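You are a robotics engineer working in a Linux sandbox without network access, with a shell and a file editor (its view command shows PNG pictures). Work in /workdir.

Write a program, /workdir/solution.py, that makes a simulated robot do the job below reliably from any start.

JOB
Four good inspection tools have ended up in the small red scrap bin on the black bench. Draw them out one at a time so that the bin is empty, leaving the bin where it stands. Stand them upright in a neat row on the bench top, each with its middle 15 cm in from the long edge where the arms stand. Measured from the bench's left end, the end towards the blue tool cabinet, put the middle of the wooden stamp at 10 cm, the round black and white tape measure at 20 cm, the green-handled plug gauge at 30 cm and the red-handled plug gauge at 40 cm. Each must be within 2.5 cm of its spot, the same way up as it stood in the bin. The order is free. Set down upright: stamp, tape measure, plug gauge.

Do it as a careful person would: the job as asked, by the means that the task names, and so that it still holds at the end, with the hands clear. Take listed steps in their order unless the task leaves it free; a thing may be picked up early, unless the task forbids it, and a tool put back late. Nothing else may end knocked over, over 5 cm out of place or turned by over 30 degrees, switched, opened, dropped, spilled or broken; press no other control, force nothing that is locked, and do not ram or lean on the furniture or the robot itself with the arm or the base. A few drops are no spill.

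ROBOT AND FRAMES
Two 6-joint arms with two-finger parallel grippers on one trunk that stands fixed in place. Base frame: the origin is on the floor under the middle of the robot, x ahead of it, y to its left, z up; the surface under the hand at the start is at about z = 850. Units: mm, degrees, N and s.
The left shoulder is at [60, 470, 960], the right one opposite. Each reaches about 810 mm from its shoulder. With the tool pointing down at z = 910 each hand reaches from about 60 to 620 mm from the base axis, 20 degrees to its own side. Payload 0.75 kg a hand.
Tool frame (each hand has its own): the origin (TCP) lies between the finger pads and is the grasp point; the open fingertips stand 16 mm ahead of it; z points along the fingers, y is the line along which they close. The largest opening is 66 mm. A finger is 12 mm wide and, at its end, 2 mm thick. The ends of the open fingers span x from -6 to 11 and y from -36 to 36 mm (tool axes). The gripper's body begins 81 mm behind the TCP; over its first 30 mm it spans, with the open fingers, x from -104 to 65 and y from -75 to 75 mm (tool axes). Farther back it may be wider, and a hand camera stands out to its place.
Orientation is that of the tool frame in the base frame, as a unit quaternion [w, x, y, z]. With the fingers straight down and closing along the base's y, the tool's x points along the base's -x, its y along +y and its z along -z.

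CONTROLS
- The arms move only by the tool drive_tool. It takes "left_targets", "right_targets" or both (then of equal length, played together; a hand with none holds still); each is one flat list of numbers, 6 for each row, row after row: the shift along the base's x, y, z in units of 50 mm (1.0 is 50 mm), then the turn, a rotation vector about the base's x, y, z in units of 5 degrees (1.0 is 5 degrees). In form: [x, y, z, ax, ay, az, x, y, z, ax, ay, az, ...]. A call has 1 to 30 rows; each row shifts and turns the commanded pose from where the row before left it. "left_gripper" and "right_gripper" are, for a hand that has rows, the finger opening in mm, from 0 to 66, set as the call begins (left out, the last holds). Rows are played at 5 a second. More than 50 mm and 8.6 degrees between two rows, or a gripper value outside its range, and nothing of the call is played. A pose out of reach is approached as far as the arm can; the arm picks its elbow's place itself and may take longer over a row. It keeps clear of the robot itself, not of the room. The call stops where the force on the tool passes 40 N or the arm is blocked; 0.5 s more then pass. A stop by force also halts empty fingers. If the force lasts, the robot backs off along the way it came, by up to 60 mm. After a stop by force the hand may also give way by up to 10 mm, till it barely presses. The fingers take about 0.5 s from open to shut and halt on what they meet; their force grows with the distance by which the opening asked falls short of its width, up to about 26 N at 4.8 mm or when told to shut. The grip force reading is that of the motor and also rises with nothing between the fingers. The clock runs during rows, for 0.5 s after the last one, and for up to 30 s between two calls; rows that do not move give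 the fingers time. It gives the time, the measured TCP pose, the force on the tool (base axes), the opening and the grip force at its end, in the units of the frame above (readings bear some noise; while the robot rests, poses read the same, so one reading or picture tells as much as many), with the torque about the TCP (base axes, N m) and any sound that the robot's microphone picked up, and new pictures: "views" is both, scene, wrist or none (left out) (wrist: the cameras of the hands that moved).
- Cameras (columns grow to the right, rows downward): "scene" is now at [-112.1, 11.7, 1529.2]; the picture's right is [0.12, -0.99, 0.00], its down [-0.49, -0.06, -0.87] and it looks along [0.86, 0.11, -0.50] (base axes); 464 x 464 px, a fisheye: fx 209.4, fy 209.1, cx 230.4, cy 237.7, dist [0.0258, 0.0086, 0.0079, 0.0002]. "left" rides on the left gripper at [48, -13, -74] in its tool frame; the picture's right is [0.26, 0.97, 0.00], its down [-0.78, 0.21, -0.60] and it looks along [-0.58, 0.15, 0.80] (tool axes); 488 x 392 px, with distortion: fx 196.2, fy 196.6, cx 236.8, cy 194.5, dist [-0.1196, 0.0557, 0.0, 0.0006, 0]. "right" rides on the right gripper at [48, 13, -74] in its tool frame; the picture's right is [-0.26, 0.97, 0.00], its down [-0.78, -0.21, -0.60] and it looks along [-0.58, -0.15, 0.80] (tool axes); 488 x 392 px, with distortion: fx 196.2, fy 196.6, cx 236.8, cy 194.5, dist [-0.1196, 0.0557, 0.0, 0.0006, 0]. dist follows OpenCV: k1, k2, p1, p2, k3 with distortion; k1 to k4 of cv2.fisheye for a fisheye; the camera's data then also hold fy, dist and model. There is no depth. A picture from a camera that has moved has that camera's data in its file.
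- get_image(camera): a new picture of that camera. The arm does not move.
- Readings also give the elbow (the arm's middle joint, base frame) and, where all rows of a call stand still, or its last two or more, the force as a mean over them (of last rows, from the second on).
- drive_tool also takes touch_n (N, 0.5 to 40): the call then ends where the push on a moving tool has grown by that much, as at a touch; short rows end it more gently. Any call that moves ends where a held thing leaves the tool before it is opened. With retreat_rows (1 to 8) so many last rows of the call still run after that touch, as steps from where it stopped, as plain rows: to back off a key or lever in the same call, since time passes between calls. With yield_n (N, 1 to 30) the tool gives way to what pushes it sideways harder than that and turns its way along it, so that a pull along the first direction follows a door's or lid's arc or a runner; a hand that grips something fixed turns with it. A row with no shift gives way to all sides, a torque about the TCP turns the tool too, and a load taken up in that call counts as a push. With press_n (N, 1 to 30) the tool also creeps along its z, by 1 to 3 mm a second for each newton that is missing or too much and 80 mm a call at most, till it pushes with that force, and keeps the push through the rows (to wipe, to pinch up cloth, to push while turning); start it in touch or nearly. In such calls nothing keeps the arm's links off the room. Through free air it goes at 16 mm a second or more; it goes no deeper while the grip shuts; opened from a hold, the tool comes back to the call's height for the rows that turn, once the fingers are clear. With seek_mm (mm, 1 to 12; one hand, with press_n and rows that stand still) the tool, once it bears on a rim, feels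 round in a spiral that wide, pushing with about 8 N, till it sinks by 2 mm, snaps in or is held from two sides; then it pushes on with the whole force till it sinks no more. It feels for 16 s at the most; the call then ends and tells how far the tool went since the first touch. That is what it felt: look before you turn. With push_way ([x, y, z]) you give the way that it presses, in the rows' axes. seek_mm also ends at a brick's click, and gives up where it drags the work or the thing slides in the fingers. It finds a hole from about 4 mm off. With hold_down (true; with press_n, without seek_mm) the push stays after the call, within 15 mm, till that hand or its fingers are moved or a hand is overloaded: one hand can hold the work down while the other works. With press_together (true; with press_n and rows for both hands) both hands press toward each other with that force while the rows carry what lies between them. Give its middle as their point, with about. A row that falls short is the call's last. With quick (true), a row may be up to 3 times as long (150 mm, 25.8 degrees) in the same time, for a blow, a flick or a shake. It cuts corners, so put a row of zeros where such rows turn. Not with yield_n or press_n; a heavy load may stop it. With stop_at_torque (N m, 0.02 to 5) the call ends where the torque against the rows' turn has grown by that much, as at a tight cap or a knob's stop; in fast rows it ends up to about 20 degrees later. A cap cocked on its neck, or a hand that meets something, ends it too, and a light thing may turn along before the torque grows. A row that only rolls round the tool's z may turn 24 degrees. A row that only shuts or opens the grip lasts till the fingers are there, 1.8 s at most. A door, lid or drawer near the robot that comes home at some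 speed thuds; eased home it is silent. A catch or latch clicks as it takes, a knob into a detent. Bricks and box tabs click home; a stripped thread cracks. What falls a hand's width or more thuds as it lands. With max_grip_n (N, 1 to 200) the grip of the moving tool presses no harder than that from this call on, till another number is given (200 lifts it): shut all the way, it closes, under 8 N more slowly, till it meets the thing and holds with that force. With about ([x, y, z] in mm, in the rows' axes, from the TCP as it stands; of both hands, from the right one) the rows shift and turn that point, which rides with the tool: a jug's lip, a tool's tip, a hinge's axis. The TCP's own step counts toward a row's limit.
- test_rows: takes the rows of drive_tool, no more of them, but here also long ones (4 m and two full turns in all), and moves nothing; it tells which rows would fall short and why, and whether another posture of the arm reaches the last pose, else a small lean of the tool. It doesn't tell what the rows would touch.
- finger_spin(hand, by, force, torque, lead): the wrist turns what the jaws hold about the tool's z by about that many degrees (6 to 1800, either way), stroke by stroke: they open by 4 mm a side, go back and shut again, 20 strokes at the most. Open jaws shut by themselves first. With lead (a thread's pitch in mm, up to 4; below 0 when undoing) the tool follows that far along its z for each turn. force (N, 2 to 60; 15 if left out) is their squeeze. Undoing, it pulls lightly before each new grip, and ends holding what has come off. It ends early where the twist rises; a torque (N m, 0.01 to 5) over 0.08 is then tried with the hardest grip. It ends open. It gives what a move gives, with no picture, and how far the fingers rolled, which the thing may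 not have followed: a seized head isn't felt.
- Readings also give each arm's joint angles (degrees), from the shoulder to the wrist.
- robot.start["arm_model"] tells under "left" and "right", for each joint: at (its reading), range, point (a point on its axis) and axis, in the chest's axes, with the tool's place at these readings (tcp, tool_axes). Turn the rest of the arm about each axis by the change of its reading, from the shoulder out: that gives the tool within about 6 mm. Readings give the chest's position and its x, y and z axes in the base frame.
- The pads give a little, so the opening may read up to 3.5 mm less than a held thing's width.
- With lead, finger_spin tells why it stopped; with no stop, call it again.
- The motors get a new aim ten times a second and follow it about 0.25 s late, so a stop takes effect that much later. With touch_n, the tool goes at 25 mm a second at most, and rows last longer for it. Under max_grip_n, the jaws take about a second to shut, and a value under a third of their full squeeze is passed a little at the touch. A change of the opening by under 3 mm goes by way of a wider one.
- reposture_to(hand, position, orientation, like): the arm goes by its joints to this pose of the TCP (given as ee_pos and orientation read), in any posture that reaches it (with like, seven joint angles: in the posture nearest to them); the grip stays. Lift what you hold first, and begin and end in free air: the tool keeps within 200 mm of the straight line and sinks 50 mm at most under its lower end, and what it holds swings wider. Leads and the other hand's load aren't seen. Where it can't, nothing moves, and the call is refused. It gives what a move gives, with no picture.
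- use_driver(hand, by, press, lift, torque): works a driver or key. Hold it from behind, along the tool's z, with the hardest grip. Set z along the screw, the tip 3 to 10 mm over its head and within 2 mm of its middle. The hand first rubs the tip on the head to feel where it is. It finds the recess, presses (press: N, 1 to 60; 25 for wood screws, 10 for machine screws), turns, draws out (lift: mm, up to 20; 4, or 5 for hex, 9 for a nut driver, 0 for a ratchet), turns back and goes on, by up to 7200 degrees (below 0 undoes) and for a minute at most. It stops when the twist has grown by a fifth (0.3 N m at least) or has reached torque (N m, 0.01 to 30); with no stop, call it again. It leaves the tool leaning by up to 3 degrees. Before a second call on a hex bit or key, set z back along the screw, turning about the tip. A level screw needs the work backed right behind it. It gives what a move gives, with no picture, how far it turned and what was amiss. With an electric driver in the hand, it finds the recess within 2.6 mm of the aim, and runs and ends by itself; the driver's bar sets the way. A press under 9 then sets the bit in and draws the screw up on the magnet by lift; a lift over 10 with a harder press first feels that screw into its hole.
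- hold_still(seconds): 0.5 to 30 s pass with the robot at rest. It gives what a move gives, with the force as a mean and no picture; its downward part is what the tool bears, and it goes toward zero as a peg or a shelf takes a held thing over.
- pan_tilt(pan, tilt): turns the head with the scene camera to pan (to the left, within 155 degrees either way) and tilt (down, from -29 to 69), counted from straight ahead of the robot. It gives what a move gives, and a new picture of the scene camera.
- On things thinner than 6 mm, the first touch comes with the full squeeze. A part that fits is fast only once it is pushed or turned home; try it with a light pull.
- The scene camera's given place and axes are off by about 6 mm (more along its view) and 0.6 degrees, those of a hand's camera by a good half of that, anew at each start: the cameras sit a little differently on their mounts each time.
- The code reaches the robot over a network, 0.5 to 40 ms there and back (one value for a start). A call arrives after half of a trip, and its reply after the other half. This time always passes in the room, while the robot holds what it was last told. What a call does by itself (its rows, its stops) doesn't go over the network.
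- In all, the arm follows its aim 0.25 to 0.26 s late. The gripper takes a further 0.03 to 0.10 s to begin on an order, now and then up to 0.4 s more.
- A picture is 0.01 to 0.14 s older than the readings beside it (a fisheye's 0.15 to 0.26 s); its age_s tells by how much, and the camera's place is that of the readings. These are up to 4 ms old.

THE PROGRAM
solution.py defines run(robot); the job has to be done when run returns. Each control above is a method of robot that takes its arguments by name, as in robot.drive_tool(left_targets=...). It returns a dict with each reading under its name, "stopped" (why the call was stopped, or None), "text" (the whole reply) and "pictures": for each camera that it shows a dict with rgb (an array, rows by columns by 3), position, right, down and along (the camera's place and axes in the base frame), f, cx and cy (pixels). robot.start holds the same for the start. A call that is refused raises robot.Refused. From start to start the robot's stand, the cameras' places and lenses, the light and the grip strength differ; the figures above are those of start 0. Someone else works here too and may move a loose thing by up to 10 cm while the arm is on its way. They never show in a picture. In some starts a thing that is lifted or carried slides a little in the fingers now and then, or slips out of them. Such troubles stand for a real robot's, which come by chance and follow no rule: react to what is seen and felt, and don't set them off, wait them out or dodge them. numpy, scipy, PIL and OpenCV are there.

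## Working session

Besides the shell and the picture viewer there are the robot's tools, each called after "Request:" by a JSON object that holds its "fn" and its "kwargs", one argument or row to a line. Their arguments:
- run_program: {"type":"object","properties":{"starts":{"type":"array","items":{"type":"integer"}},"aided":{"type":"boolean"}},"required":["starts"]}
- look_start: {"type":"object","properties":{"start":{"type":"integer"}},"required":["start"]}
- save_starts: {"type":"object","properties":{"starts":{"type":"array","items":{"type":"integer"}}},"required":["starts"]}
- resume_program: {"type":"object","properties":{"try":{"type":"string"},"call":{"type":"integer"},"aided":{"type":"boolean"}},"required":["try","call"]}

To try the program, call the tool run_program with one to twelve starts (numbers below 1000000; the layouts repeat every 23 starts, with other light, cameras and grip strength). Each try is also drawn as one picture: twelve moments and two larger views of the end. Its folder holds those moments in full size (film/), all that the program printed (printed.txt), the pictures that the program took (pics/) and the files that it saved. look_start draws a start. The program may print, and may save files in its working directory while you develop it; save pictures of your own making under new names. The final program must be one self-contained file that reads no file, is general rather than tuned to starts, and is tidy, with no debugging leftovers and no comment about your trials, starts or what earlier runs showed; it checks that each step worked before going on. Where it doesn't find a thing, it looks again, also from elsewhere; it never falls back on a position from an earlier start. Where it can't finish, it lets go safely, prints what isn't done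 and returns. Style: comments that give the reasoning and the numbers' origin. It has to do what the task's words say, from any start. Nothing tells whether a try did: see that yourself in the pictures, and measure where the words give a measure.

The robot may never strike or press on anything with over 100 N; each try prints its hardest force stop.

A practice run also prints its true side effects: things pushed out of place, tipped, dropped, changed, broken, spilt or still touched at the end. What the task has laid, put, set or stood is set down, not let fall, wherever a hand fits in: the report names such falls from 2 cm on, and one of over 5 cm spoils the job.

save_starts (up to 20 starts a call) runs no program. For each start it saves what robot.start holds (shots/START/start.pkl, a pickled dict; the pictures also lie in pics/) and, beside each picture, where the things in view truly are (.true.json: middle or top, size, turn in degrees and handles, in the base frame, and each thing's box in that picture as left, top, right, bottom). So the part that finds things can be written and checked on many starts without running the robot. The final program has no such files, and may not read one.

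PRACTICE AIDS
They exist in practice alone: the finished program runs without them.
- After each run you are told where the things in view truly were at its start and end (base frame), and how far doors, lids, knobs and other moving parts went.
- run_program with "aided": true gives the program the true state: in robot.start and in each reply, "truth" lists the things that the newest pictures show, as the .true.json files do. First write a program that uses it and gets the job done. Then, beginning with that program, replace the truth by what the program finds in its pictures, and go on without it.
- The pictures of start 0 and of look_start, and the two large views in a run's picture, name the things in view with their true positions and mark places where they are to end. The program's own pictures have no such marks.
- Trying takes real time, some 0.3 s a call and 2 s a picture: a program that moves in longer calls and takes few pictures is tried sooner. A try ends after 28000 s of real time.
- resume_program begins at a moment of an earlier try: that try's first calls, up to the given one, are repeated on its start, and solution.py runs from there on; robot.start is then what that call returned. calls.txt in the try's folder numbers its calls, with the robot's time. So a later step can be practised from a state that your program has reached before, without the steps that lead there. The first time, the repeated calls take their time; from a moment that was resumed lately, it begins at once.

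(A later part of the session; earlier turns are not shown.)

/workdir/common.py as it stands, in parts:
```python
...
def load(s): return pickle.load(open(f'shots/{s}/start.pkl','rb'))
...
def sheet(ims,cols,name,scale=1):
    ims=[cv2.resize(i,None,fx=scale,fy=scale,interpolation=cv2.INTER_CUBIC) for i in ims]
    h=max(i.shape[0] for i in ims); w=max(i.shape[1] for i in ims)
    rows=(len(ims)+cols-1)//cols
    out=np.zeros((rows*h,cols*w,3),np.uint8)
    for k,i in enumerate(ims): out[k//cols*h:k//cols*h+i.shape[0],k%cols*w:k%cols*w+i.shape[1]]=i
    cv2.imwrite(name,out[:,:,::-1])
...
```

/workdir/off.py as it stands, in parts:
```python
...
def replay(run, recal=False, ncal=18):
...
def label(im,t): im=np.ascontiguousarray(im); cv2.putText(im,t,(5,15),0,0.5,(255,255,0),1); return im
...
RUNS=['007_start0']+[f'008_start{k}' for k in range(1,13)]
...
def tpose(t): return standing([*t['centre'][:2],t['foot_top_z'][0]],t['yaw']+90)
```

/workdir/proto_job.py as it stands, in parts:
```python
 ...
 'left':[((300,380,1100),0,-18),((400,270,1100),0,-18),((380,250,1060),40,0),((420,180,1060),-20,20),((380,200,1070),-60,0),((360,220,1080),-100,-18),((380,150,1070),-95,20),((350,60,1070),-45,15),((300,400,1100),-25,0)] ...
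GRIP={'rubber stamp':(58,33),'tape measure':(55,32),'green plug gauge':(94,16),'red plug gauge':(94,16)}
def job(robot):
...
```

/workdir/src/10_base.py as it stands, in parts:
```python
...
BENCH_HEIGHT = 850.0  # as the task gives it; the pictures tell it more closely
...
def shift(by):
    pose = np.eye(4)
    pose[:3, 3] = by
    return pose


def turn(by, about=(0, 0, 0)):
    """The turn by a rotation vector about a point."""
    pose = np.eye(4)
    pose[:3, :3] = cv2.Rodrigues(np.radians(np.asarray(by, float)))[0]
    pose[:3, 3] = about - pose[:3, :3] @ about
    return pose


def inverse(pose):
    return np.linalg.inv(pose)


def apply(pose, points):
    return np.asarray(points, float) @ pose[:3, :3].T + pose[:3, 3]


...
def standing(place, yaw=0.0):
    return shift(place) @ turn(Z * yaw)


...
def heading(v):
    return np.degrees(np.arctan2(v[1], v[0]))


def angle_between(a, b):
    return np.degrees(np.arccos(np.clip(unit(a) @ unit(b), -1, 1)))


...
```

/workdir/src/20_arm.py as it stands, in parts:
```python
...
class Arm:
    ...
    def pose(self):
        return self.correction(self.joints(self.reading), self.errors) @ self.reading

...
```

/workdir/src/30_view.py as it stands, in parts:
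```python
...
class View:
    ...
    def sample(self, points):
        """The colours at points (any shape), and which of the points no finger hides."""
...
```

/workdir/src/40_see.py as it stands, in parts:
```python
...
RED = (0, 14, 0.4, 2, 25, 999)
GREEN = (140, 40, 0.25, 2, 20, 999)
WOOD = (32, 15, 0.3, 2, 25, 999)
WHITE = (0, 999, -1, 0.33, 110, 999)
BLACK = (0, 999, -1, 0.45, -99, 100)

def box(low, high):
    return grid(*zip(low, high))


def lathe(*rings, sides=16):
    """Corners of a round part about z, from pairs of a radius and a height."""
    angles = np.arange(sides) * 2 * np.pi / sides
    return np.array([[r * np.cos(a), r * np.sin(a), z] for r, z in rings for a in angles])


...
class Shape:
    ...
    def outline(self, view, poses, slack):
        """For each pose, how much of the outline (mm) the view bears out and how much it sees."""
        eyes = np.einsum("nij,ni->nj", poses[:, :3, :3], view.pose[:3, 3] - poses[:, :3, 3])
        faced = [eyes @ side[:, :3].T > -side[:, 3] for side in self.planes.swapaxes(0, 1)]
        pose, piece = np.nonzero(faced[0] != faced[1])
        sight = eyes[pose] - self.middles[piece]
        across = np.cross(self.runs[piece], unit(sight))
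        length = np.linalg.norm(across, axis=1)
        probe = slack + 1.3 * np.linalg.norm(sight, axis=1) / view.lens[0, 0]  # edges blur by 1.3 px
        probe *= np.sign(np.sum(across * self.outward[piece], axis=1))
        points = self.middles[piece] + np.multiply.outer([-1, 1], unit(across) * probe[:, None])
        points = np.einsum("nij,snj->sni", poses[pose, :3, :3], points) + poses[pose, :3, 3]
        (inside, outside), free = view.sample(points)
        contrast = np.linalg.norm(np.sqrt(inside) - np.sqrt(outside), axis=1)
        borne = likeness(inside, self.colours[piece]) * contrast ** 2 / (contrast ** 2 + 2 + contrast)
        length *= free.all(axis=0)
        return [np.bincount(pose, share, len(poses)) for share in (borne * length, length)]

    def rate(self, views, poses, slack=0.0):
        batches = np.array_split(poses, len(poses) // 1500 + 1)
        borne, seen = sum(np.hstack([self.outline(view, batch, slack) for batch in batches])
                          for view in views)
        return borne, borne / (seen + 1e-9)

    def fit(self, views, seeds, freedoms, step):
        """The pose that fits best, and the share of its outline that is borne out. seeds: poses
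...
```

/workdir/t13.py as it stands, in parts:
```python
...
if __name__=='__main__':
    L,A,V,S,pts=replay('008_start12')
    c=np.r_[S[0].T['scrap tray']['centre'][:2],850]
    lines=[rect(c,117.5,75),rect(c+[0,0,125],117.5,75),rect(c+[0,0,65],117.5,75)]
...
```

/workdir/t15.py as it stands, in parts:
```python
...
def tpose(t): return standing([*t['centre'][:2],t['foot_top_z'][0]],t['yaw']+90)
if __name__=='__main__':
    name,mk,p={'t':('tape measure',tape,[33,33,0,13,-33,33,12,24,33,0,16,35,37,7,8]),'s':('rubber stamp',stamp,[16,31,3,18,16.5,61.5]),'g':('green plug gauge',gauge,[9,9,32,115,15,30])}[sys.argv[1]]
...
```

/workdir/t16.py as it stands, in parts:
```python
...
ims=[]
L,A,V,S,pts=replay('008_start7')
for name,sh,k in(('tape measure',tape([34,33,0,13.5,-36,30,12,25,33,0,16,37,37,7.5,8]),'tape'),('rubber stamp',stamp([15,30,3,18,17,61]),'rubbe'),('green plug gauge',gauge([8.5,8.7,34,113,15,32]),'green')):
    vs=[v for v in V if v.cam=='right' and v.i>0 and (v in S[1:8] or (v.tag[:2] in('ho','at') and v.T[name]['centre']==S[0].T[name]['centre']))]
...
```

View /workdir/v/a.png

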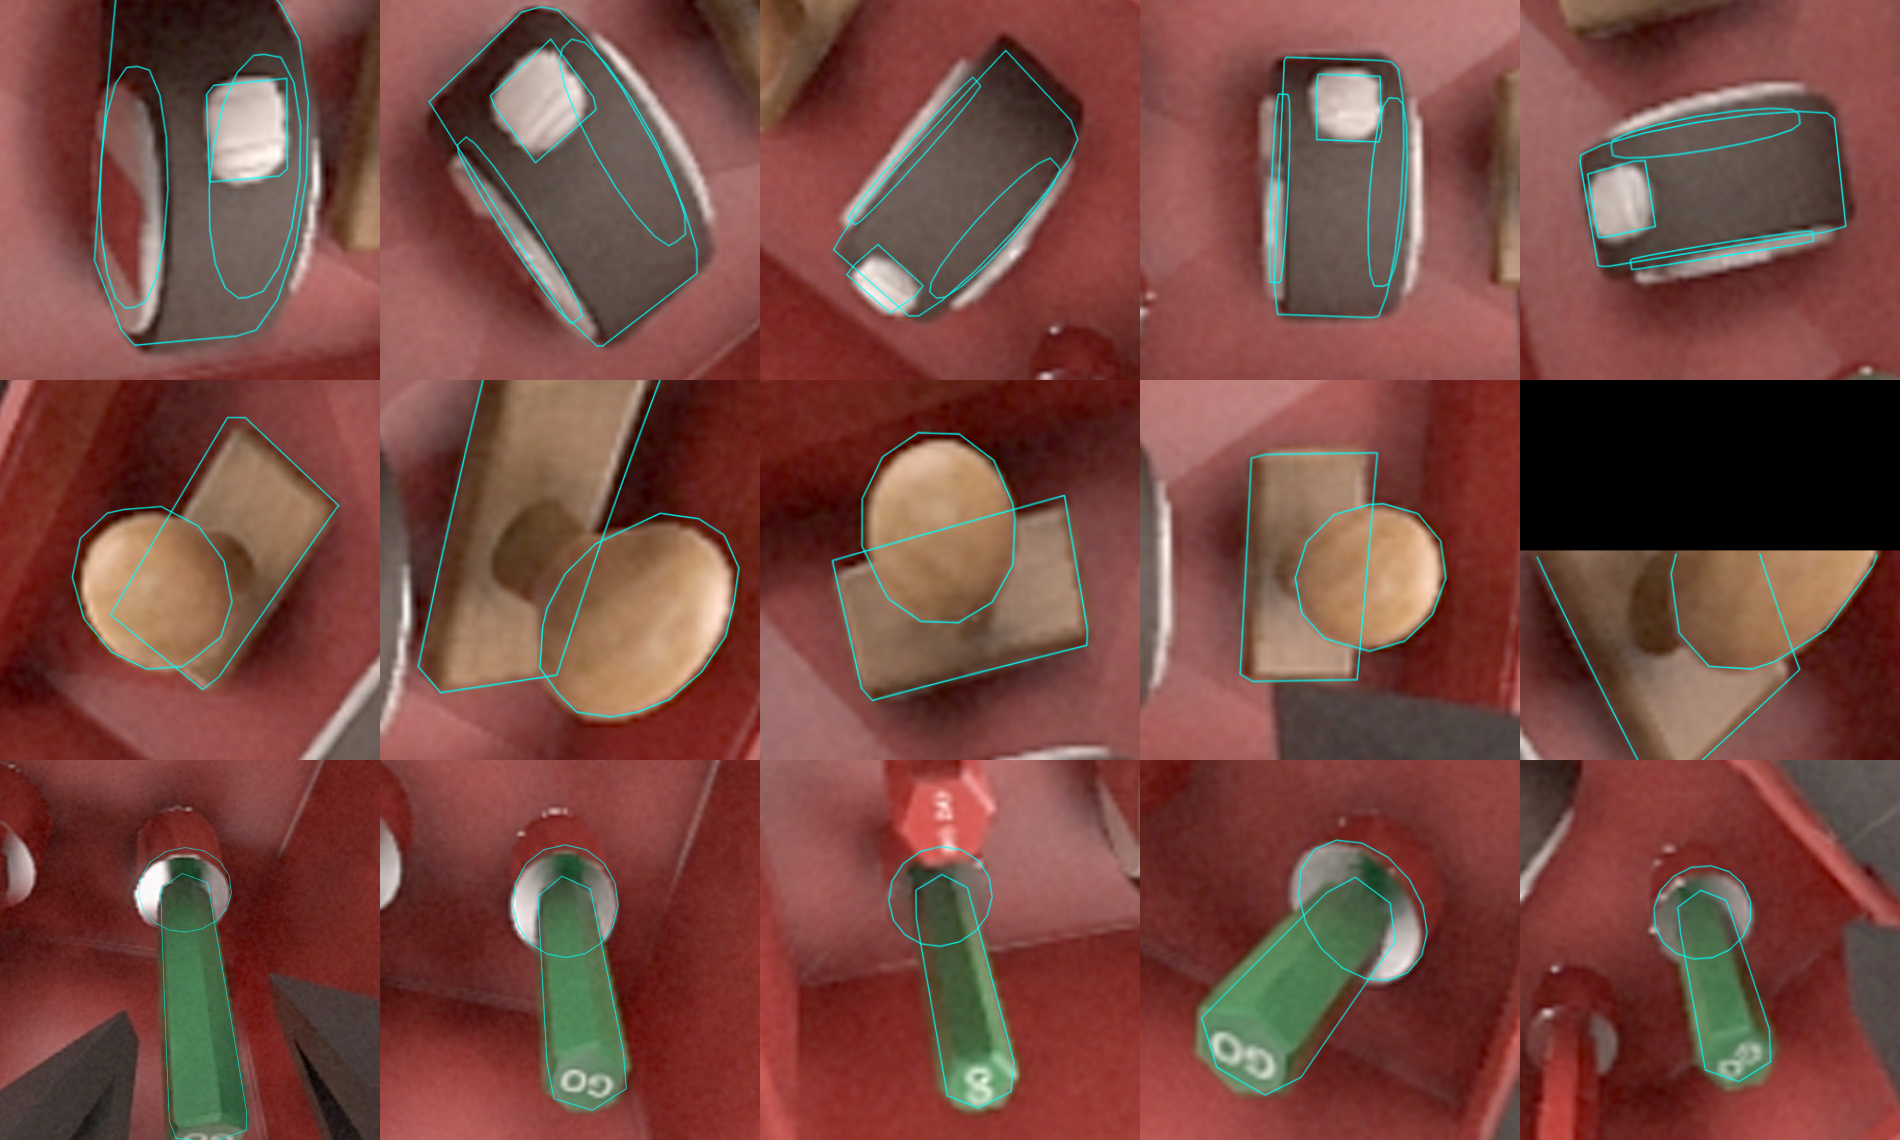

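```bash
cd /workdir && python3 - <<'E'
s=open('src/40_see.py').read()
s=s.replace("BLACK = (0, 999, -1, 0.45, -99, 100)","BLACK = (0, 999, -1, 0.45, -99, 120)")
s=s.replace("""        length *= free.all(axis=0)
""","""        black = self.colours[piece, 5] == BLACK[5]  # grey passes for black, but not beside darker grey
        borne[black & (inside.max(axis=1) > outside.max(axis=1))] = 0
        length *= free.all(axis=0)
""")
open('src/40_see.py','w').write(s)
E
cat > src/45_things.py <<'E'
# ---------------------------------------------------------------------------------------------
# The things, with their measured sizes. Each has its origin under its middle and z up.
# ---------------------------------------------------------------------------------------------

# The bench top alone has its origin at the near left corner; x runs into the bench.
BENCH = Shape((box([0, -900, -30], [450, 0, 0]), BLACK), piece=25)

BIN_HALF_LENGTH, BIN_HALF_WIDTH, BIN_HEIGHT, BIN_FLOOR = 117.5, 75.0, 125.0, 4.0
BIN = Shape((box([-117.5, -75, 0], [117.5, 75, 125]), RED), piece=20)


def gauge_shape(colour):
    """A six-sided handle, with flats facing x, on a plug. The plug mirrors what is around it;
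    only its top shows."""
    return Shape((apply(turn(30 * Z), lathe((8.3, 34), (8.7, 113), sides=6)), colour),
                 (lathe((15.3, 31.5), (15.3, 32.5)), WHITE))


def stamp_shape():
    ball = [(17 * np.cos(a), 61 + 17 * np.sin(a)) for a in np.radians(np.arange(-75, 76, 30))]
    return Shape((box([-14, -30, 6], [14, 30, 17]), WOOD), (lathe(*ball, sides=12), WOOD))


def tape_shape():
    """A drum with its axis along x and a flat foot, a white plate on each side, a white button."""
    def drum(radius, start, end):
        return apply(shift(33 * Z) @ turn(90 * Y), lathe((radius, start), (radius, end)))

    button = apply(shift(33 * Z) @ turn(36.5 * X), box([-7.5, -7.5, 33], [7.5, 7.5, 37]))
    return Shape((np.vstack([drum(35, -14, 14), box([-14, -35, 0], [14, 22, 14])]), BLACK),
                 (drum(28.5, -19, -16.5), WHITE), (drum(28.5, 16.5, 19), WHITE), (button, WHITE))


def on_level(size):
    """The freedoms of a thing that rests on a level surface and reaches size mm from its origin."""
    return np.array([[*X, 0, 0, 0], [*Y, 0, 0, 0], [0, 0, 0, *Z * np.degrees(1 / size)]])


def spread_over(frame, xs, ys, yaws, rests=(np.eye(4),)):
    """Poses in a grid on the plane of a frame."""
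    return np.array([frame @ standing([x, y, 0], yaw) @ rest
                     for x, y, yaw in grid(xs, ys, yaws) for rest in rests])


E
cat > t17.py <<'E'
from off import *
SH={'rubber stamp':(stamp_shape(),range(0,180,45),25),'tape measure':(tape_shape(),range(0,360,30),30),'green plug gauge':(gauge_shape(GREEN),(0,20,40),9),'red plug gauge':(gauge_shape(RED),(0,20,40),9)}
if __name__=='__main__':
  for run in RUNS[int(sys.argv[1])::2]:
    L,A,V,S,pts=replay(run); T=S[0].T; t0=time.time()
    z=pts[:,2]; h=np.median(z[abs(z-850)<12]); h=np.median(z[abs(z-h)<5])
    B,q=BENCH.fit(S,spread_over(shift(Z*h),range(100,500,20),range(160,700,20),range(-9,10,3)),on_level(500),20)
    e=T['scrap tray']['centre'][0]-130
    G=shift([e,400,850])@inverse(B)
    o=f"{run[4:]} bench {B[:3,3]-[e,400,850]} {heading(B[:,0]):.1f} q{q:.2f} {time.time()-t0:.0f}s"; t0=time.time()
    N,q=BIN.fit(S,spread_over(B,range(70,330,25),range(-900,-70,25),range(-90,90,20)),on_level(120),25)
    o+=f" bin {(G@N)[:2,3]-T['scrap tray']['centre'][:2]} {heading((G@N)[:,0]):.1f} q{q:.2f} {time.time()-t0:.0f}s\n     "
    for name,(sh,yaws,size) in SH.items():
        t0=time.time()
        P,q=sh.fit([S[k] for k in(1,2,4,5)],spread_over(N@shift(4*Z),range(-100,101,8),range(-56,57,8),yaws),on_level(size),8)
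        o+=f" {name[:3]} {(G@P)[:2,3]-T[name]['centre'][:2]} {heading((G@P)[:,0]):.0f} q{q:.2f} {time.time()-t0:.0f}s"
    print(o)
E
(python3 t17.py 0 > /tmp/a.txt 2>&1 & python3 t17.py 1 > /tmp/b.txt 2>&1; wait); cat /tmp/a.txt /tmp/b.txt
```

```text
start0 bench [ 6.  -4.5  1.6] 0.4 q0.25 25s bin [-8.3  4.5] -0.6 q0.32 6s
      rub [-8.   4.4] -0 q0.58 1s tap [-8.5  3.3] -2 q0.30 4s gre [-7.5  4. ] -83 q0.59 1s red [-7.6  3.5] 86 q0.60 1s
start2 bench [9.  4.5 1.1] 0.8 q0.29 18s bin [-8.1 -0.5] 0.2 q0.43 5s
      rub [-6.9 -0.3] 0 q0.60 1s tap [-6.7 -0.6] -1 q0.53 7s gre [-7.1 -0.6] 78 q0.45 1s red [-5.7 -0.7] 60 q0.50 1s
start4 bench [-16.2  -0.9  -2.3] 0.2 q0.30 16s bin [15.7 -0.1] 0.3 q0.51 5s
      rub [16.6 -0.2] 1 q0.52 1s tap [16.4 -0.8] 1 q0.56 7s gre [16.4 -0.3] 61 q0.26 1s red [17.8 -0.2] 20 q0.36 1s
start6 bench [ 4.5 -2.2 -1.1] 0.7 q0.27 19s bin [-8.5  3. ] -0.9 q0.38 5s
      rub [-8.4  2.9] -0 q0.60 1s tap [-8.5  2.1] -2 q0.32 7s gre [-8.4  2.7] -38 q0.61 1s red [-8.1  1.7] -55 q0.59 1s
start8 bench [13.6 -3.4  0.4] -0.9 q0.27 18s bin [-8.8 -1.2] -0.2 q0.42 5s
      rub [-6.6 -1.5] 0 q0.56 1s tap [-6.3 -2.3] -1 q0.49 7s gre [-6.3 -0.6] 24 q0.42 1s red [-5.9 -1.3] 20 q0.47 1s
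start10 bench [-17.1   1.   -1.8] 0.3 q0.31 13s bin [15.   1.3] -0.0 q0.42 6s
      rub [16.4  0.6] 1 q0.54 1s tap [17.1  0.5] 0 q0.59 4s gre [16.9  1. ] 15 q0.44 1s red [17.6  1.4] 21 q0.50 1s
start12 bench [ 3.7 -1.8 -2.6] -0.1 q0.25 11s bin [-7.1 -0.1] -0.4 q0.44 5s
      rub [-7.4 -0.3] -2 q0.55 1s tap [-7.  -0.9] -1 q0.34 4s gre [-6.1  0.4] -83 q0.58 1s red [-5.5 -1.1] 80 q0.54 1s
start1 bench [151.1  -3.1  -1.6] -0.1 q0.26 18s bin [-125.9    0.1] 0.2 q0.27 5s
      rub [-153.6    1.4] 1 q0.53 1s tap [-152.1    0.7] -1 q0.57 5s gre [-151.7    0.3] 3 q0.36 1s red [-150.9    0.8] 27 q0.44 1s
start3 bench [ 2.7 -0.2 -2.3] 1.1 q0.26 12s bin [-7.8 -1. ] 0.0 q0.44 6s
      rub [-8.2 -0.7] -0 q0.57 2s tap [-7.7 -1.8] -2 q0.31 6s gre [-7.2 -1.2] 76 q0.54 1s red [-7.  -1.5] 27 q0.59 1s
start5 bench [7.8 1.7 2.4] 0.8 q0.27 17s bin [-7.1  0. ] -0.1 q0.41 7s
      rub [-7.2 -0.1] 0 q0.61 2s tap [-6.2 -0.7] -0 q0.48 4s gre [-6.5  0.1] 74 q0.44 1s red [-5.7 -0.1] 62 q0.50 1s
start7 bench [154.   -4.1  -1. ] 0.5 q0.25 15s bin [-128.3    1. ] -0.7 q0.24 7s
      rub [-158.9    2.7] 2 q0.53 1s tap [-158.5    1.5] -1 q0.48 6s gre [-158.     1.3] 64 q0.24 1s red [-157.7    1.2] 20 q0.34 1s
start9 bench [5.8 1.8 0.3] 0.8 q0.26 20s bin [-7.4 -3.8] 0.4 q0.44 6s
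      rub [-9.  -2.8] -1 q0.56 1s tap [-8.3 -2.7] -1 q0.35 6s gre [-6.4 -2.1] 31 q0.57 1s red [-6.4 -3.9] 26 q0.54 1s
start11 bench [ 8.1  1.  -0. ] 0.3 q0.27 20s bin [-7.2 -2.5] 0.0 q0.41 7s
      rub [-6.7 -2.4] 0 q0.55 1s tap [-6. -3.] -0 q0.44 6s gre [-6.2 -2. ] 23 q0.42 1s red [-6.8 -2.4] -7 q0.47 1s
```

```bash
cd /workdir && cat > t18.py <<'E'
from off import *
ims=[]
for run in('008_start1','008_start7','008_start3'):
    L,A,V,S,pts=replay(run); e=S[0].T['scrap tray']['centre'][0]-130
    xs=np.arange(e-110,e+80,1.4); ys=np.arange(450,-420,-1.4)
    G=np.stack([*np.meshgrid(xs,ys),np.full((len(ys),len(xs)),849.)],-1)
    st=[]
    for k,v in enumerate(S):
        c,ok=v.sample(G); st.append(np.where(ok[...,None],c,np.nan))
        if k in(0,1,5,8,9,10,11,13,14,15,17):
            im=(255*(np.clip(c*ok[...,None],0,255)/255)**.6).astype(np.uint8); im[:10,79]=(0,255,255); im[-10:,79]=(0,255,255); ims.append(label(im,str(k)))
    m=np.nan_to_num(np.nanmedian(st,0)); ims.append((255*(np.clip(m,0,255)/255)**.6).astype(np.uint8))
sheet(ims[:24],12,'v/a.png'); sheet(ims[24:],12,'v/b.png')
E
python3 t18.py 2>/dev/null
```

```text
(no output)
```

View /workdir/v/a.png

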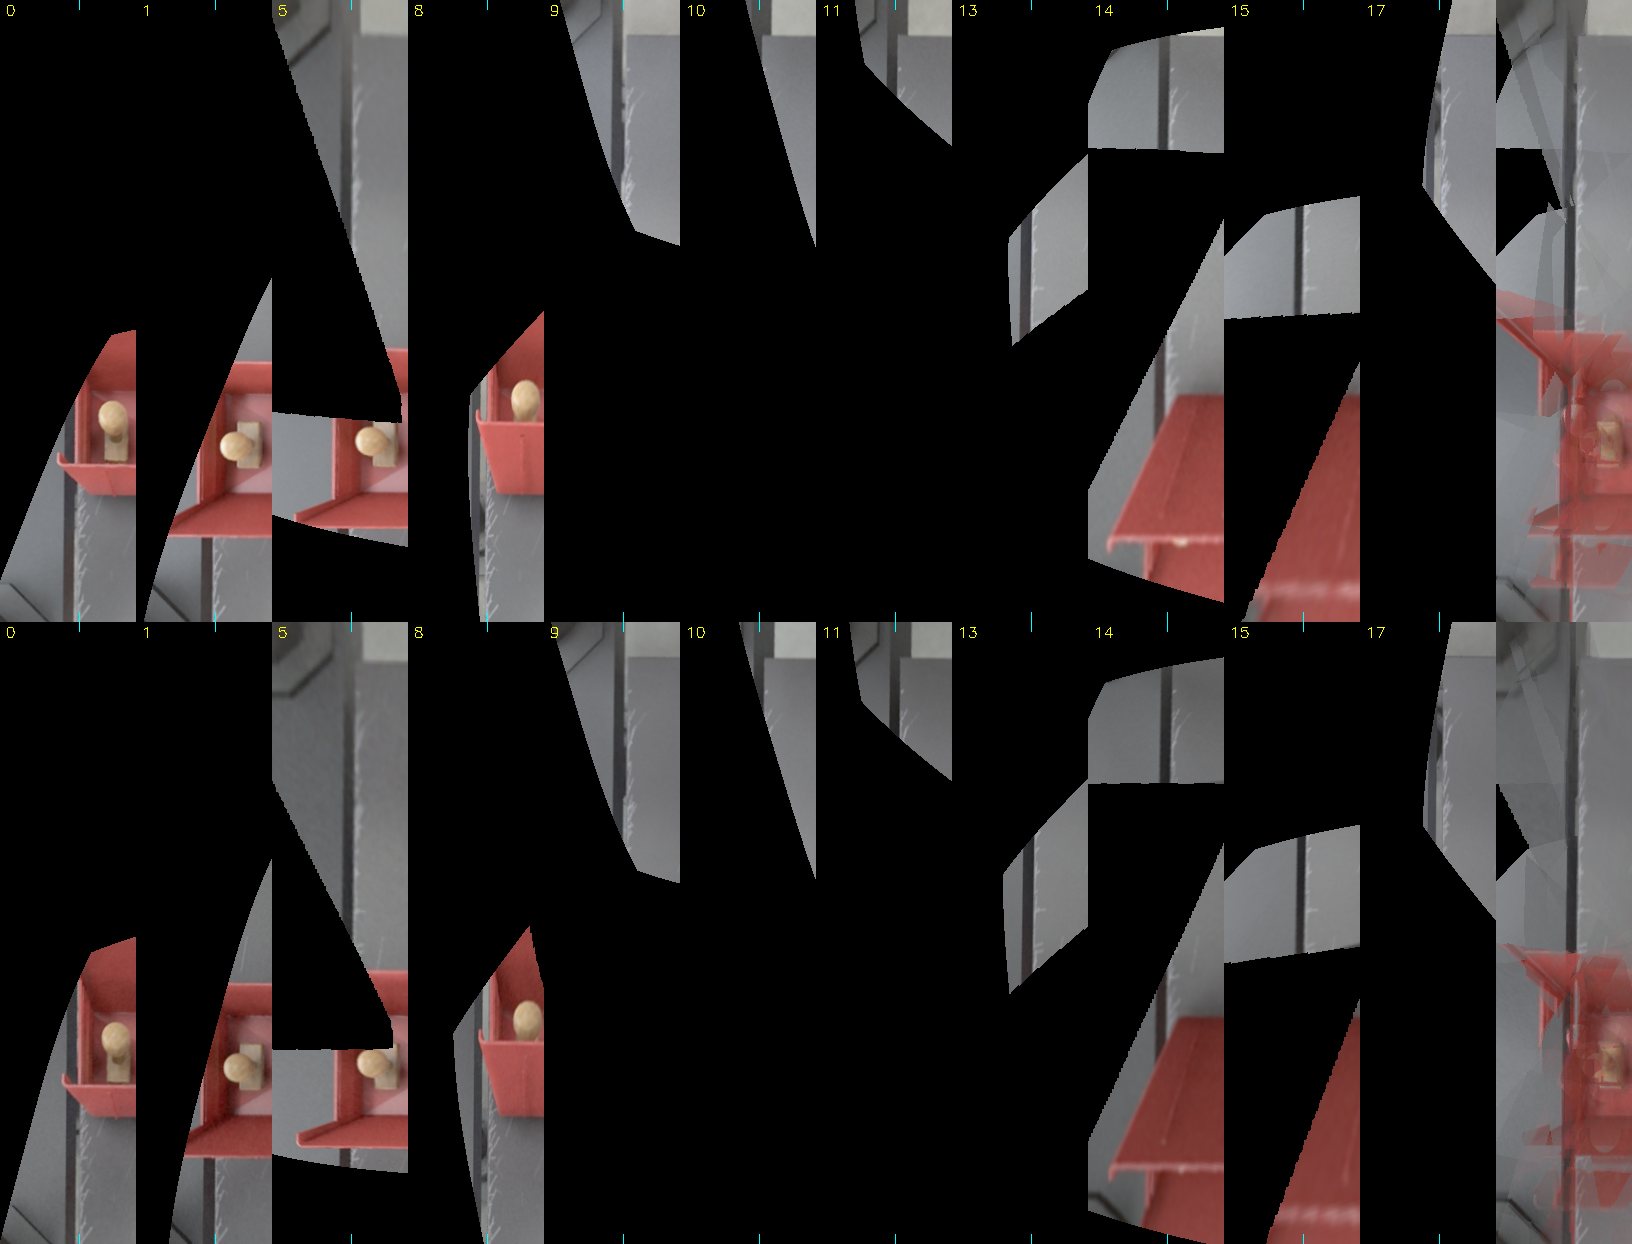

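```bash
cd /workdir && cat > t19.py <<'E'
from off import *
import matplotlib; matplotlib.use('Agg'); import matplotlib.pyplot as plt
def edge_profile(views, frame, across, along):
    points = apply(frame, grid(along, across, [0])).reshape(-1, 20, len(across), 3)
    votes = seen = 0
    for view in views:
        rgb, free = view.sample(points)
        free &= (rgb.min(axis=-1) > 0.6 * rgb.max(axis=-1)) & (np.linalg.norm(points-view.pose[:3,3],axis=-1)<480)
        slope = np.gradient(np.log(rgb.mean(axis=-1) + 10), axis=-1)
        step = abs(np.median(slope * free, axis=1))
        whole = free.mean(axis=1) > 0.8
        votes = votes + np.sum(whole * step**2 / (step**2 + 0.03**2), axis=0)
        seen = seen + whole.sum(axis=0)
    return votes / (seen + 2)
if __name__=='__main__':
  fig,ax=plt.subplots(7,4,figsize=(16,12)); ax=ax.ravel()
  for k,run in enumerate(RUNS):
    L,A,V,S,pts=replay(run); e=S[0].T['scrap tray']['centre'][0]-130
    z=pts[:,2]; h=np.median(z[abs(z-850)<12])
    ac=np.arange(-120,200,1.5)
    for yaw in(-1,-.5,0,.5,1):
        ax[2*k].plot(ac,edge_profile(S,standing([e,150,h],yaw),ac,np.arange(-240,240,4.)),lw=.7)
        ax[2*k+1].plot(ac,edge_profile(S,standing([450,400,h],yaw-90),ac,np.arange(-160,160,4.)),lw=.7)
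    ax[2*k].set_title(f'{run} {e}',fontsize=8,pad=1)
  plt.tight_layout(); plt.savefig('v/a.png',dpi=90)
E
python3 t19.py 2>&1 | tail -3
```

```text
    import matplotlib; matplotlib.use('Agg'); import matplotlib.pyplot as plt
    ^^^^^^^^^^^^^^^^^
ModuleNotFoundError: No module named 'matplotlib'
```

```bash
cd /workdir && python3 - <<'E'
s=open('t19.py').read()
s=s.replace("import matplotlib; matplotlib.use('Agg'); import matplotlib.pyplot as plt\n","")
s=s[:s.index("if __name__")]+'''def plot(ys,t):
    im=np.zeros((130,430,3),np.uint8); im[:,160]=70; im[-1]=90; im[:,0]=200
    for y in ys: cv2.polylines(im,[np.c_[np.arange(len(y))*2,129-y*120].astype(np.int32)],False,(0,255,255),1,cv2.LINE_AA)
    return label(im,t)
if __name__=='__main__':
  ims=[]
  for k,run in enumerate(RUNS):
    L,A,V,S,pts=replay(run); e=S[0].T['scrap tray']['centre'][0]-130
    z=pts[:,2]; h=np.median(z[abs(z-850)<12])
    ac=np.arange(-120,200,1.5)
    ims.append(plot([edge_profile(S,standing([e,150,h],yaw),ac,np.arange(-240,240,4.)) for yaw in(-.5,0,.5)],f'{run[4:]} {e}'))
    ims.append(plot([edge_profile(S,standing([450,400,h],yaw-90),ac,np.arange(-160,160,4.)) for yaw in(-.5,0,.5)],'left'))
  sheet(ims,4,'v/a.png')
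'''
open('t19.py','w').write(s)
E
python3 t19.py 2>&1 | tail -3
```

```text
(no output)
```

View /workdir/v/a.png

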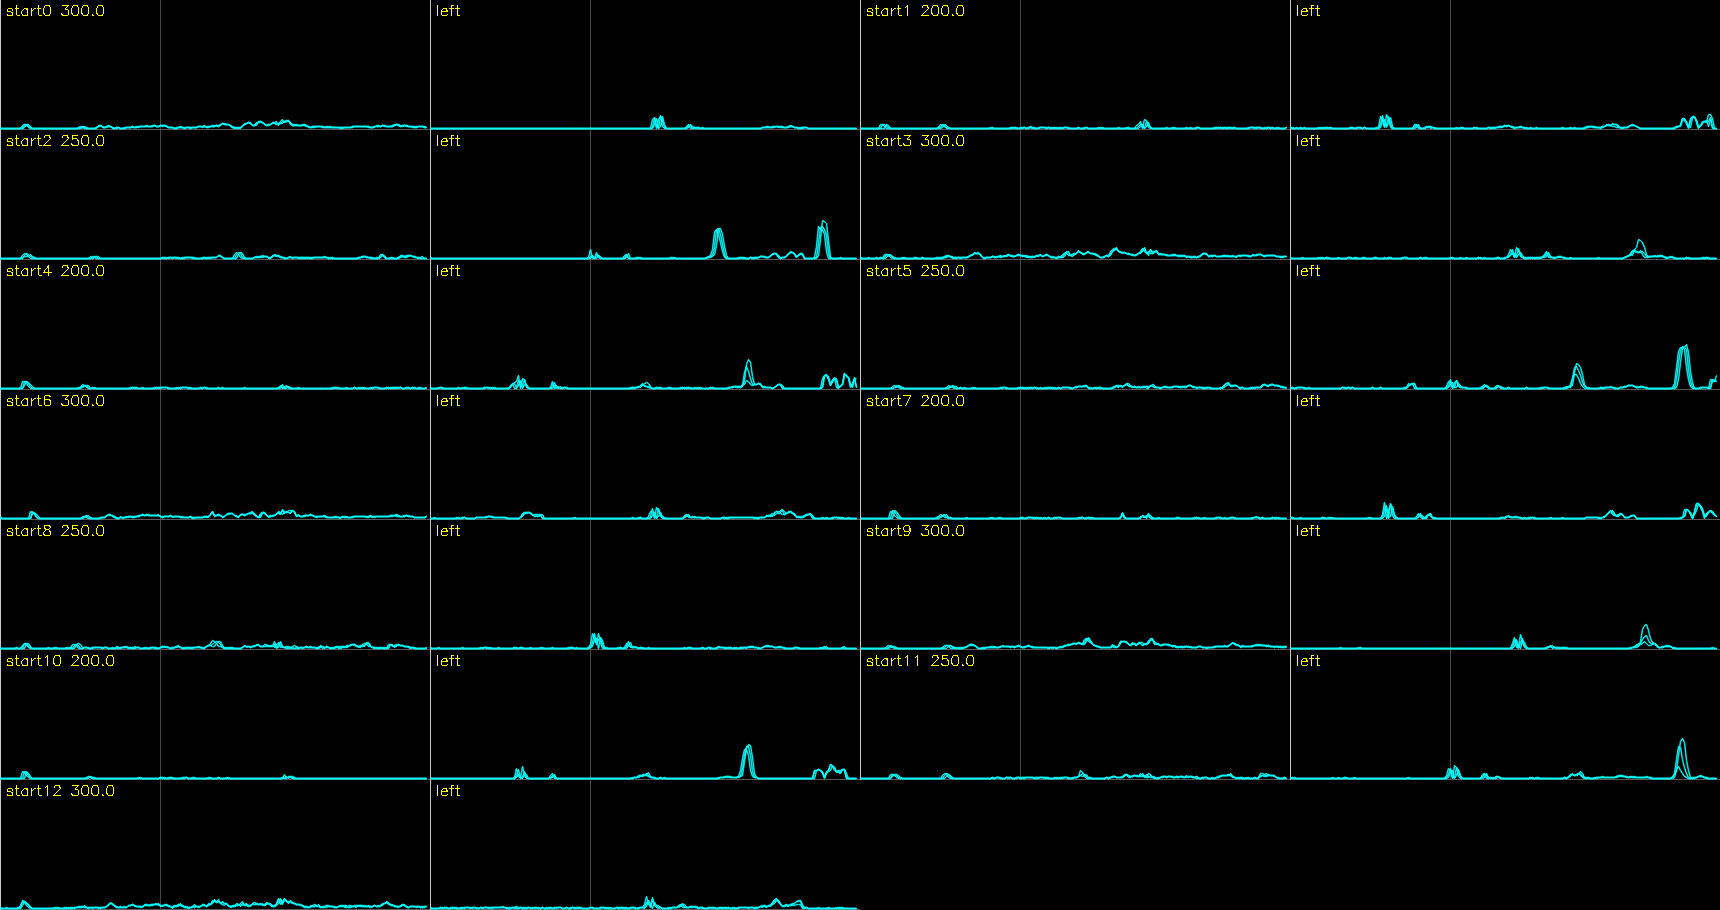

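```bash
cd /workdir && sed -i 's/grid(along, across, \[0\]))/grid(along, across, [0])[:, [1, 0, 2]])/' t19.py && python3 t19.py 2>&1 | tail -3
```

```text
(no output)
```

View /workdir/v/a.png

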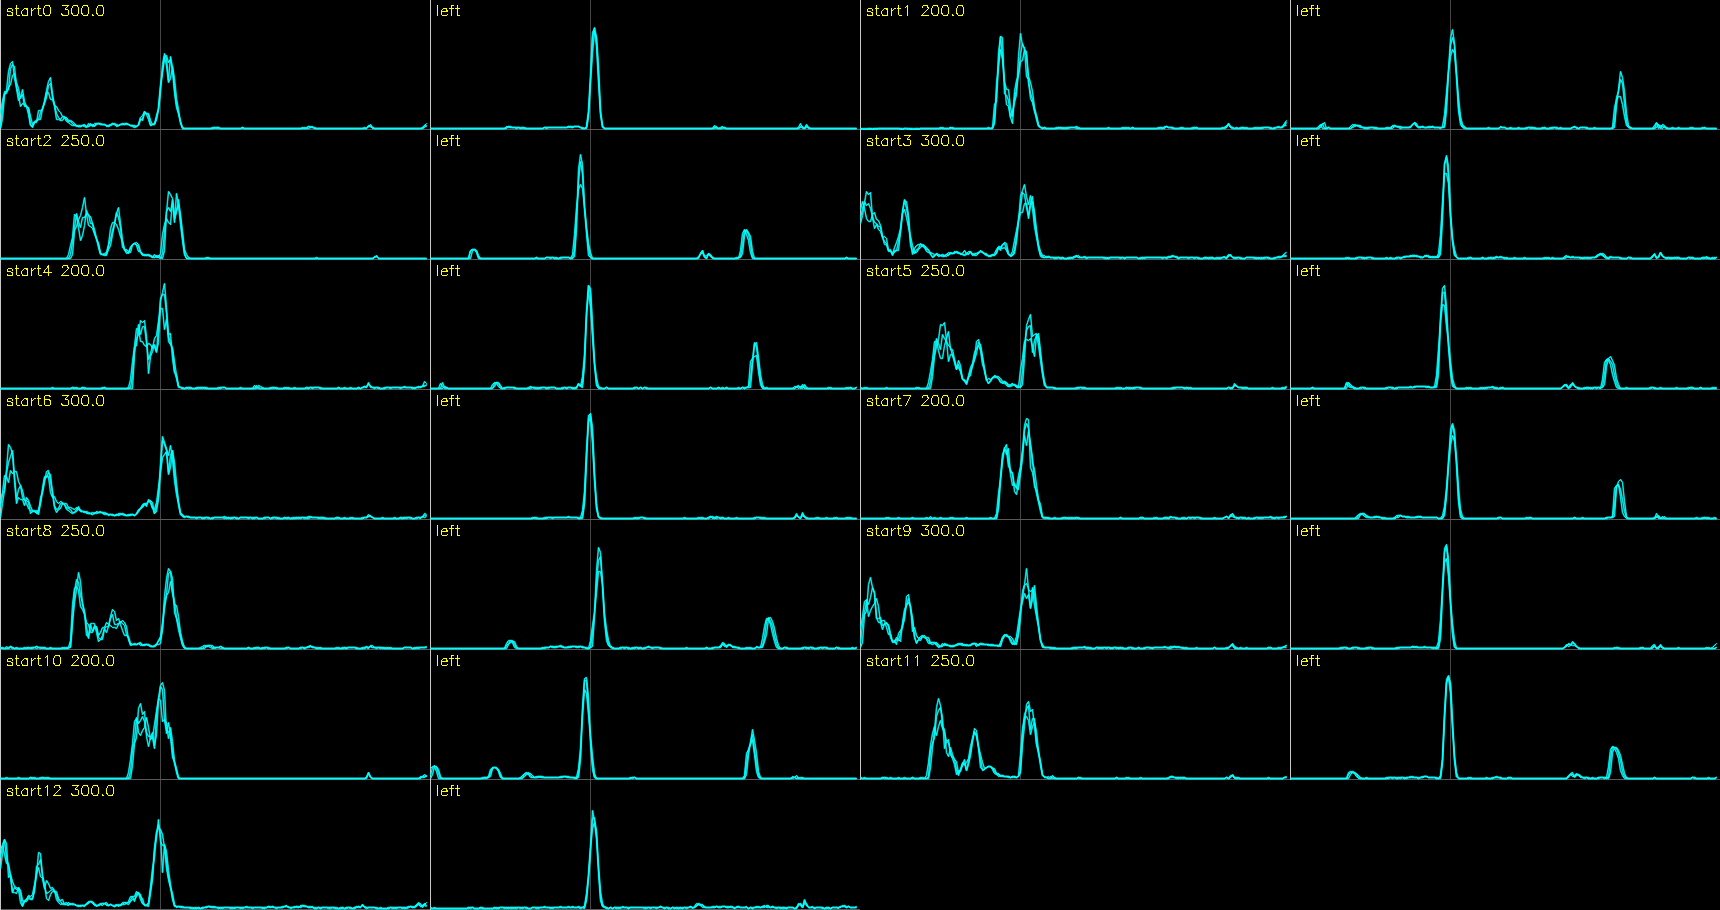

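```bash
cd /workdir && python3 - <<'E'
s=open('src/45_things.py').read()
a=s.index('# The bench top alone'); b=s.index('BIN_HALF_LENGTH')
s=s[:a]+s[b:]
open('src/45_things.py','w').write(s)
E
cat > src/42_bench.py <<'E'
def edge_strength(views, frame, across, along):
    """How clearly (0 to 1) the brightness steps across each line x = const of a frame. Medians
    along 80 mm stretches drop the scratches, the median of the stretches drops short lines."""
    points = apply(frame, grid(along, across, [0])[:, [1, 0, 2]]).reshape(-1, 16, len(across), 3)
    votes = seen = 0
    for view in views:
        rgb, free = view.sample(points)
        free &= rgb.min(axis=-1) > 0.6 * rgb.max(axis=-1)  # bench and floor have no colour
        free &= np.linalg.norm(points - view.pose[:3, 3], axis=-1) < 480
        slope = np.gradient(np.log(rgb.mean(axis=-1) + 10), axis=-1)
        step = np.median(slope * free, axis=1) ** 2
        whole = free.mean(axis=1) > 0.8
        votes, seen = votes + whole * step / (step + 0.03 ** 2), seen + whole
    return np.median(votes / (seen + 0.3), axis=0)


def find_edge(views, guess, length):
    """A frame on the bench's edge with x pointing inwards, sought 240 mm and 8 degrees around a
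    guess. It is the innermost long line: the robot's own stand makes more of them outside."""
    across, along = np.arange(-240, 240, 1.5), np.arange(-length / 2, length / 2, 5.0)
    yaws = np.arange(-8, 8.1, 1.0)
    views = [view for view in views if np.linalg.norm(view.pose[:2, 3] - guess[:2, 3]) < 350]
    for _ in range(2):
        strength = np.array([edge_strength(views, guess @ turn(Z * yaw), across, along)
                             for yaw in yaws])
        if strength.max() < 0.25:
            return None
        innermost = across[strength.max(axis=0) > 0.55 * strength.max()].max()
        strength *= abs(across - innermost) < 8
        weight = np.maximum(strength - 0.7 * strength.max(), 0)
        offset, yaw = weight.sum(axis=0) @ across, weight.sum(axis=1) @ yaws
        guess = guess @ standing(X * offset / weight.sum(), yaw / weight.sum())
        across, yaws = np.arange(-12, 30, 1.5), np.arange(-1.5, 1.6, 0.25)
    return guess


def find_bench(views, points):
    """The bench top's frame, at its near left corner with x running into the bench, or None."""
    height = BENCH_HEIGHT
    for within in (15, 5):
        near = points[abs(points[:, 2] - height) < within, 2]
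        if len(near) < 30:
            return None
        height = np.median(near)
    # The guesses are the middle of the stretch in which the left hand can reach the row.
    front = find_edge(views, standing([280, 160, height]), 400)
    if front is None:
        return None
    end = find_edge(views, front @ standing([170, 260, 0], -90), 320)
    if end is None or abs(angle_between(front[:3, 0], end[:3, 0]) - 90) > 3:
        return None
    return front @ shift(Y * apply(inverse(front), end[:3, 3])[1])


E
cat > t20.py <<'E'
from t17 import *
for run in RUNS[1:][int(sys.argv[1])::2]:
    L,A,V,S,pts=replay(run); T=S[0].T; t0=time.time()
    B=find_bench(S,pts); e=T['scrap tray']['centre'][0]-130
    G=shift([e,400,850])@inverse(B)
    pickle.dump(B,open(f'runs/{run}/bench.pkl','wb'))
    o=f"{run[4:]} bench {B[:3,3]-[e,400,850]} {heading(B[:,0]):.1f} {time.time()-t0:.0f}s"
    for v in V:
        if v.tag.startswith('clear') and (v.cam=='left' or 'red' in v.tag):
            name=[k for k in SH if k.startswith(v.tag.split()[1])][0]; sh,yaws,size=SH[name]
            P,q=sh.fit([v],[inverse(G)@tpose(v.T[name])],on_level(size),8)
            o+=f" {name[:3]} {(G@P)[:2,3]-v.T[name]['centre'][:2]}"
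    print(o)
E
(python3 t20.py 0 > /tmp/a.txt 2>&1 & python3 t20.py 1 > /tmp/b.txt 2>&1; wait); cat /tmp/a.txt /tmp/b.txt
cat > t21.py <<'E'
from t17 import *
R={}
for run in RUNS[1:][int(sys.argv[1])::2]:
    L,A,V,S,pts=replay(run); B=pickle.load(open(f'runs/{run}/bench.pkl','rb')); e=S[0].T['scrap tray']['centre'][0]-130
    G=shift([e,400,850])@inverse(B)
    for v in V:
        if v.tag[:5] in('clear','hover'):
            name=[k for k in SH if k.startswith(v.tag.split()[1])][0]; sh,yaws,size=SH[name]
            P,q=sh.fit([v],[inverse(G)@tpose(v.T[name])],on_level(size),8)
            seeds=spread_over(P,np.arange(-108,109,8),np.arange(-108,109,8),np.array(yaws)+10)
            Pg,qg=sh.fit([v],seeds,on_level(size),8)
            Pf,qf=sh.fit([v],seeds[np.linalg.norm(seeds[:,:2,3]-P[:2,3],axis=1)>45],on_level(size),8)
            b,bf=sh.rate([v],np.array([P,Pf]))[0]
            R.setdefault(v.tag+v.cam[0],[]).append((q,qf,b,bf,np.linalg.norm(Pg[:2,3]-P[:2,3])))
pickle.dump(R,open(f'/tmp/r{sys.argv[1]}.pkl','wb'))
E
cat > t21b.py <<'E'
import pickle,numpy as np
a,b=[pickle.load(open(f'/tmp/r{k}.pkl','rb')) for k in(0,1)]
for k in a:
    m=np.array(a[k]+b[k]); print(f"{k:14} q true {m[:,0].min():.2f}-{m[:,0].max():.2f} false {m[:,1].min():.2f}-{m[:,1].max():.2f} | borne {m[:,2].min():.0f}-{m[:,2].max():.0f} false {m[:,3].min():.0f}-{m[:,3].max():.0f} ratio {np.max(m[:,3]/m[:,2]):.2f} | global miss {np.sort(m[:,4])[-3:].round()}")
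E
(python3 t21.py 0 & python3 t21.py 1; wait); python3 t21b.py
```

```text
start1 bench [ 3.8  1.5 -1.6] -0.6 3s gre [0.5 0.3] red [ 1.2 -0.8] rub [2.  0.4] tap [ 0.8 -1. ]
start3 bench [-2.7 -1.6 -2.3] 1.6 3s gre [-3.9 -0.2] red [-4.3 -0.4] rub [0.8 0.1] tap [-1.2 -1. ]
start5 bench [1.9 0.4 2.4] 1.4 3s gre [-3.  -0.2] red [-3.6  1.3] rub [0.3 0.6] tap [-2.8 -1.6]
start7 bench [ 9.   1.8 -1. ] -0.7 3s gre [-0.4 -0.5] red [-1.  -1.1] rub [-2.   1.7] tap [-2.  -0.8]
start9 bench [ 0.  -0.6  0.3] 1.3 3s gre [-3.4 -0.4] red [-5.4 -0.8] rub [-0.3  0.4] tap [-2.8 -0.4]
start11 bench [ 3.4 -1.2 -0. ] 1.0 3s gre [-4.2  0.5] red [-4.9 -1.4] rub [-1.3 -0.1] tap [-2.7 -1.3]
start2 bench [1.2 1.4 1.1] 1.8 3s gre [-4.4  0.1] red [-5.5  1.6] rub [-1.  1.] tap [-2.3 -0.5]
start4 bench [ 4.8  1.1 -2.3] -0.2 3s gre [-2.6  0.8] red [-1.4  1.1] rub [-3.3  0.9] tap [-3.5 -0.1]
start6 bench [ 5.1 -0.6 -1.1] 0.3 3s gre [-4.5  2.5] red [-4.7  2. ] rub [-4.7  2.3] tap [-4.   0.9]
start8 bench [10.9 -3.8  0.4] -0.8 3s gre [-3.9 -1.4] red [-3.9  0.3] rub [-2.8 -1. ] tap [-4.2 -2.8]
start10 bench [11.5  7.4 -1.8] -1.4 3s gre [-2.1 -0.9] red [ 0.9 -0. ] rub [-9.3  0.3] tap [-5.1 -1. ]
start12 bench [-2.2 -3.8 -2.6] 0.4 3s gre [-3.   1.8] red [-4.5  1.6] rub [0.  3.4] tap [-2.  2.]
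hover greenr   q true 0.42-0.61 false 0.13-0.35 | borne 90-132 false 31-79 ratio 0.62 | global miss [0. 0. 1.]
clear greenr   q true 0.39-0.54 false 0.11-0.22 | borne 86-120 false 27-53 ratio 0.52 | global miss [0. 0. 1.]
hover greenl   q true 0.34-0.49 false 0.12-0.20 | borne 74-109 false 30-47 ratio 0.56 | global miss [0. 0. 1.]
clear greenl   q true 0.42-0.54 false 0.11-0.28 | borne 94-123 false 27-68 ratio 0.60 | global miss [0. 0. 0.]
hover redr     q true 0.49-0.65 false 0.18-0.25 | borne 107-143 false 43-61 ratio 0.53 | global miss [0. 0. 0.]
clear redr     q true 0.43-0.55 false 0.18-0.32 | borne 98-126 false 43-74 ratio 0.63 | global miss [0. 0. 1.]
hover rubber   q true 0.48-0.57 false 0.15-0.21 | borne 135-162 false 42-60 ratio 0.40 | global miss [0. 0. 0.]
clear rubber   q true 0.46-0.55 false 0.11-0.23 | borne 130-156 false 31-65 ratio 0.42 | global miss [0. 0. 0.]
hover rubbel   q true 0.49-0.57 false 0.15-0.26 | borne 140-161 false 41-73 ratio 0.48 | global miss [0. 0. 0.]
clear rubbel   q true 0.47-0.57 false 0.17-0.29 | borne 134-163 false 49-83 ratio 0.57 | global miss [0. 0. 0.]
hover taper    q true 0.45-0.57 false 0.18-0.32 | borne 221-288 false 83-158 ratio 0.58 | global miss [0. 0. 0.]
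clear taper    q true 0.45-0.57 false 0.11-0.35 | borne 218-277 false 57-161 ratio 0.67 | global miss [0. 0. 0.]
hover tapel    q true 0.35-0.56 false 0.11-0.32 | borne 161-275 false 62-168 ratio 0.88 | global miss [6. 7. 7.]
clear tapel    q true 0.44-0.55 false 0.17-0.24 | borne 218-270 false 98-124 ratio 0.48 | global miss [0. 0. 0.]
```

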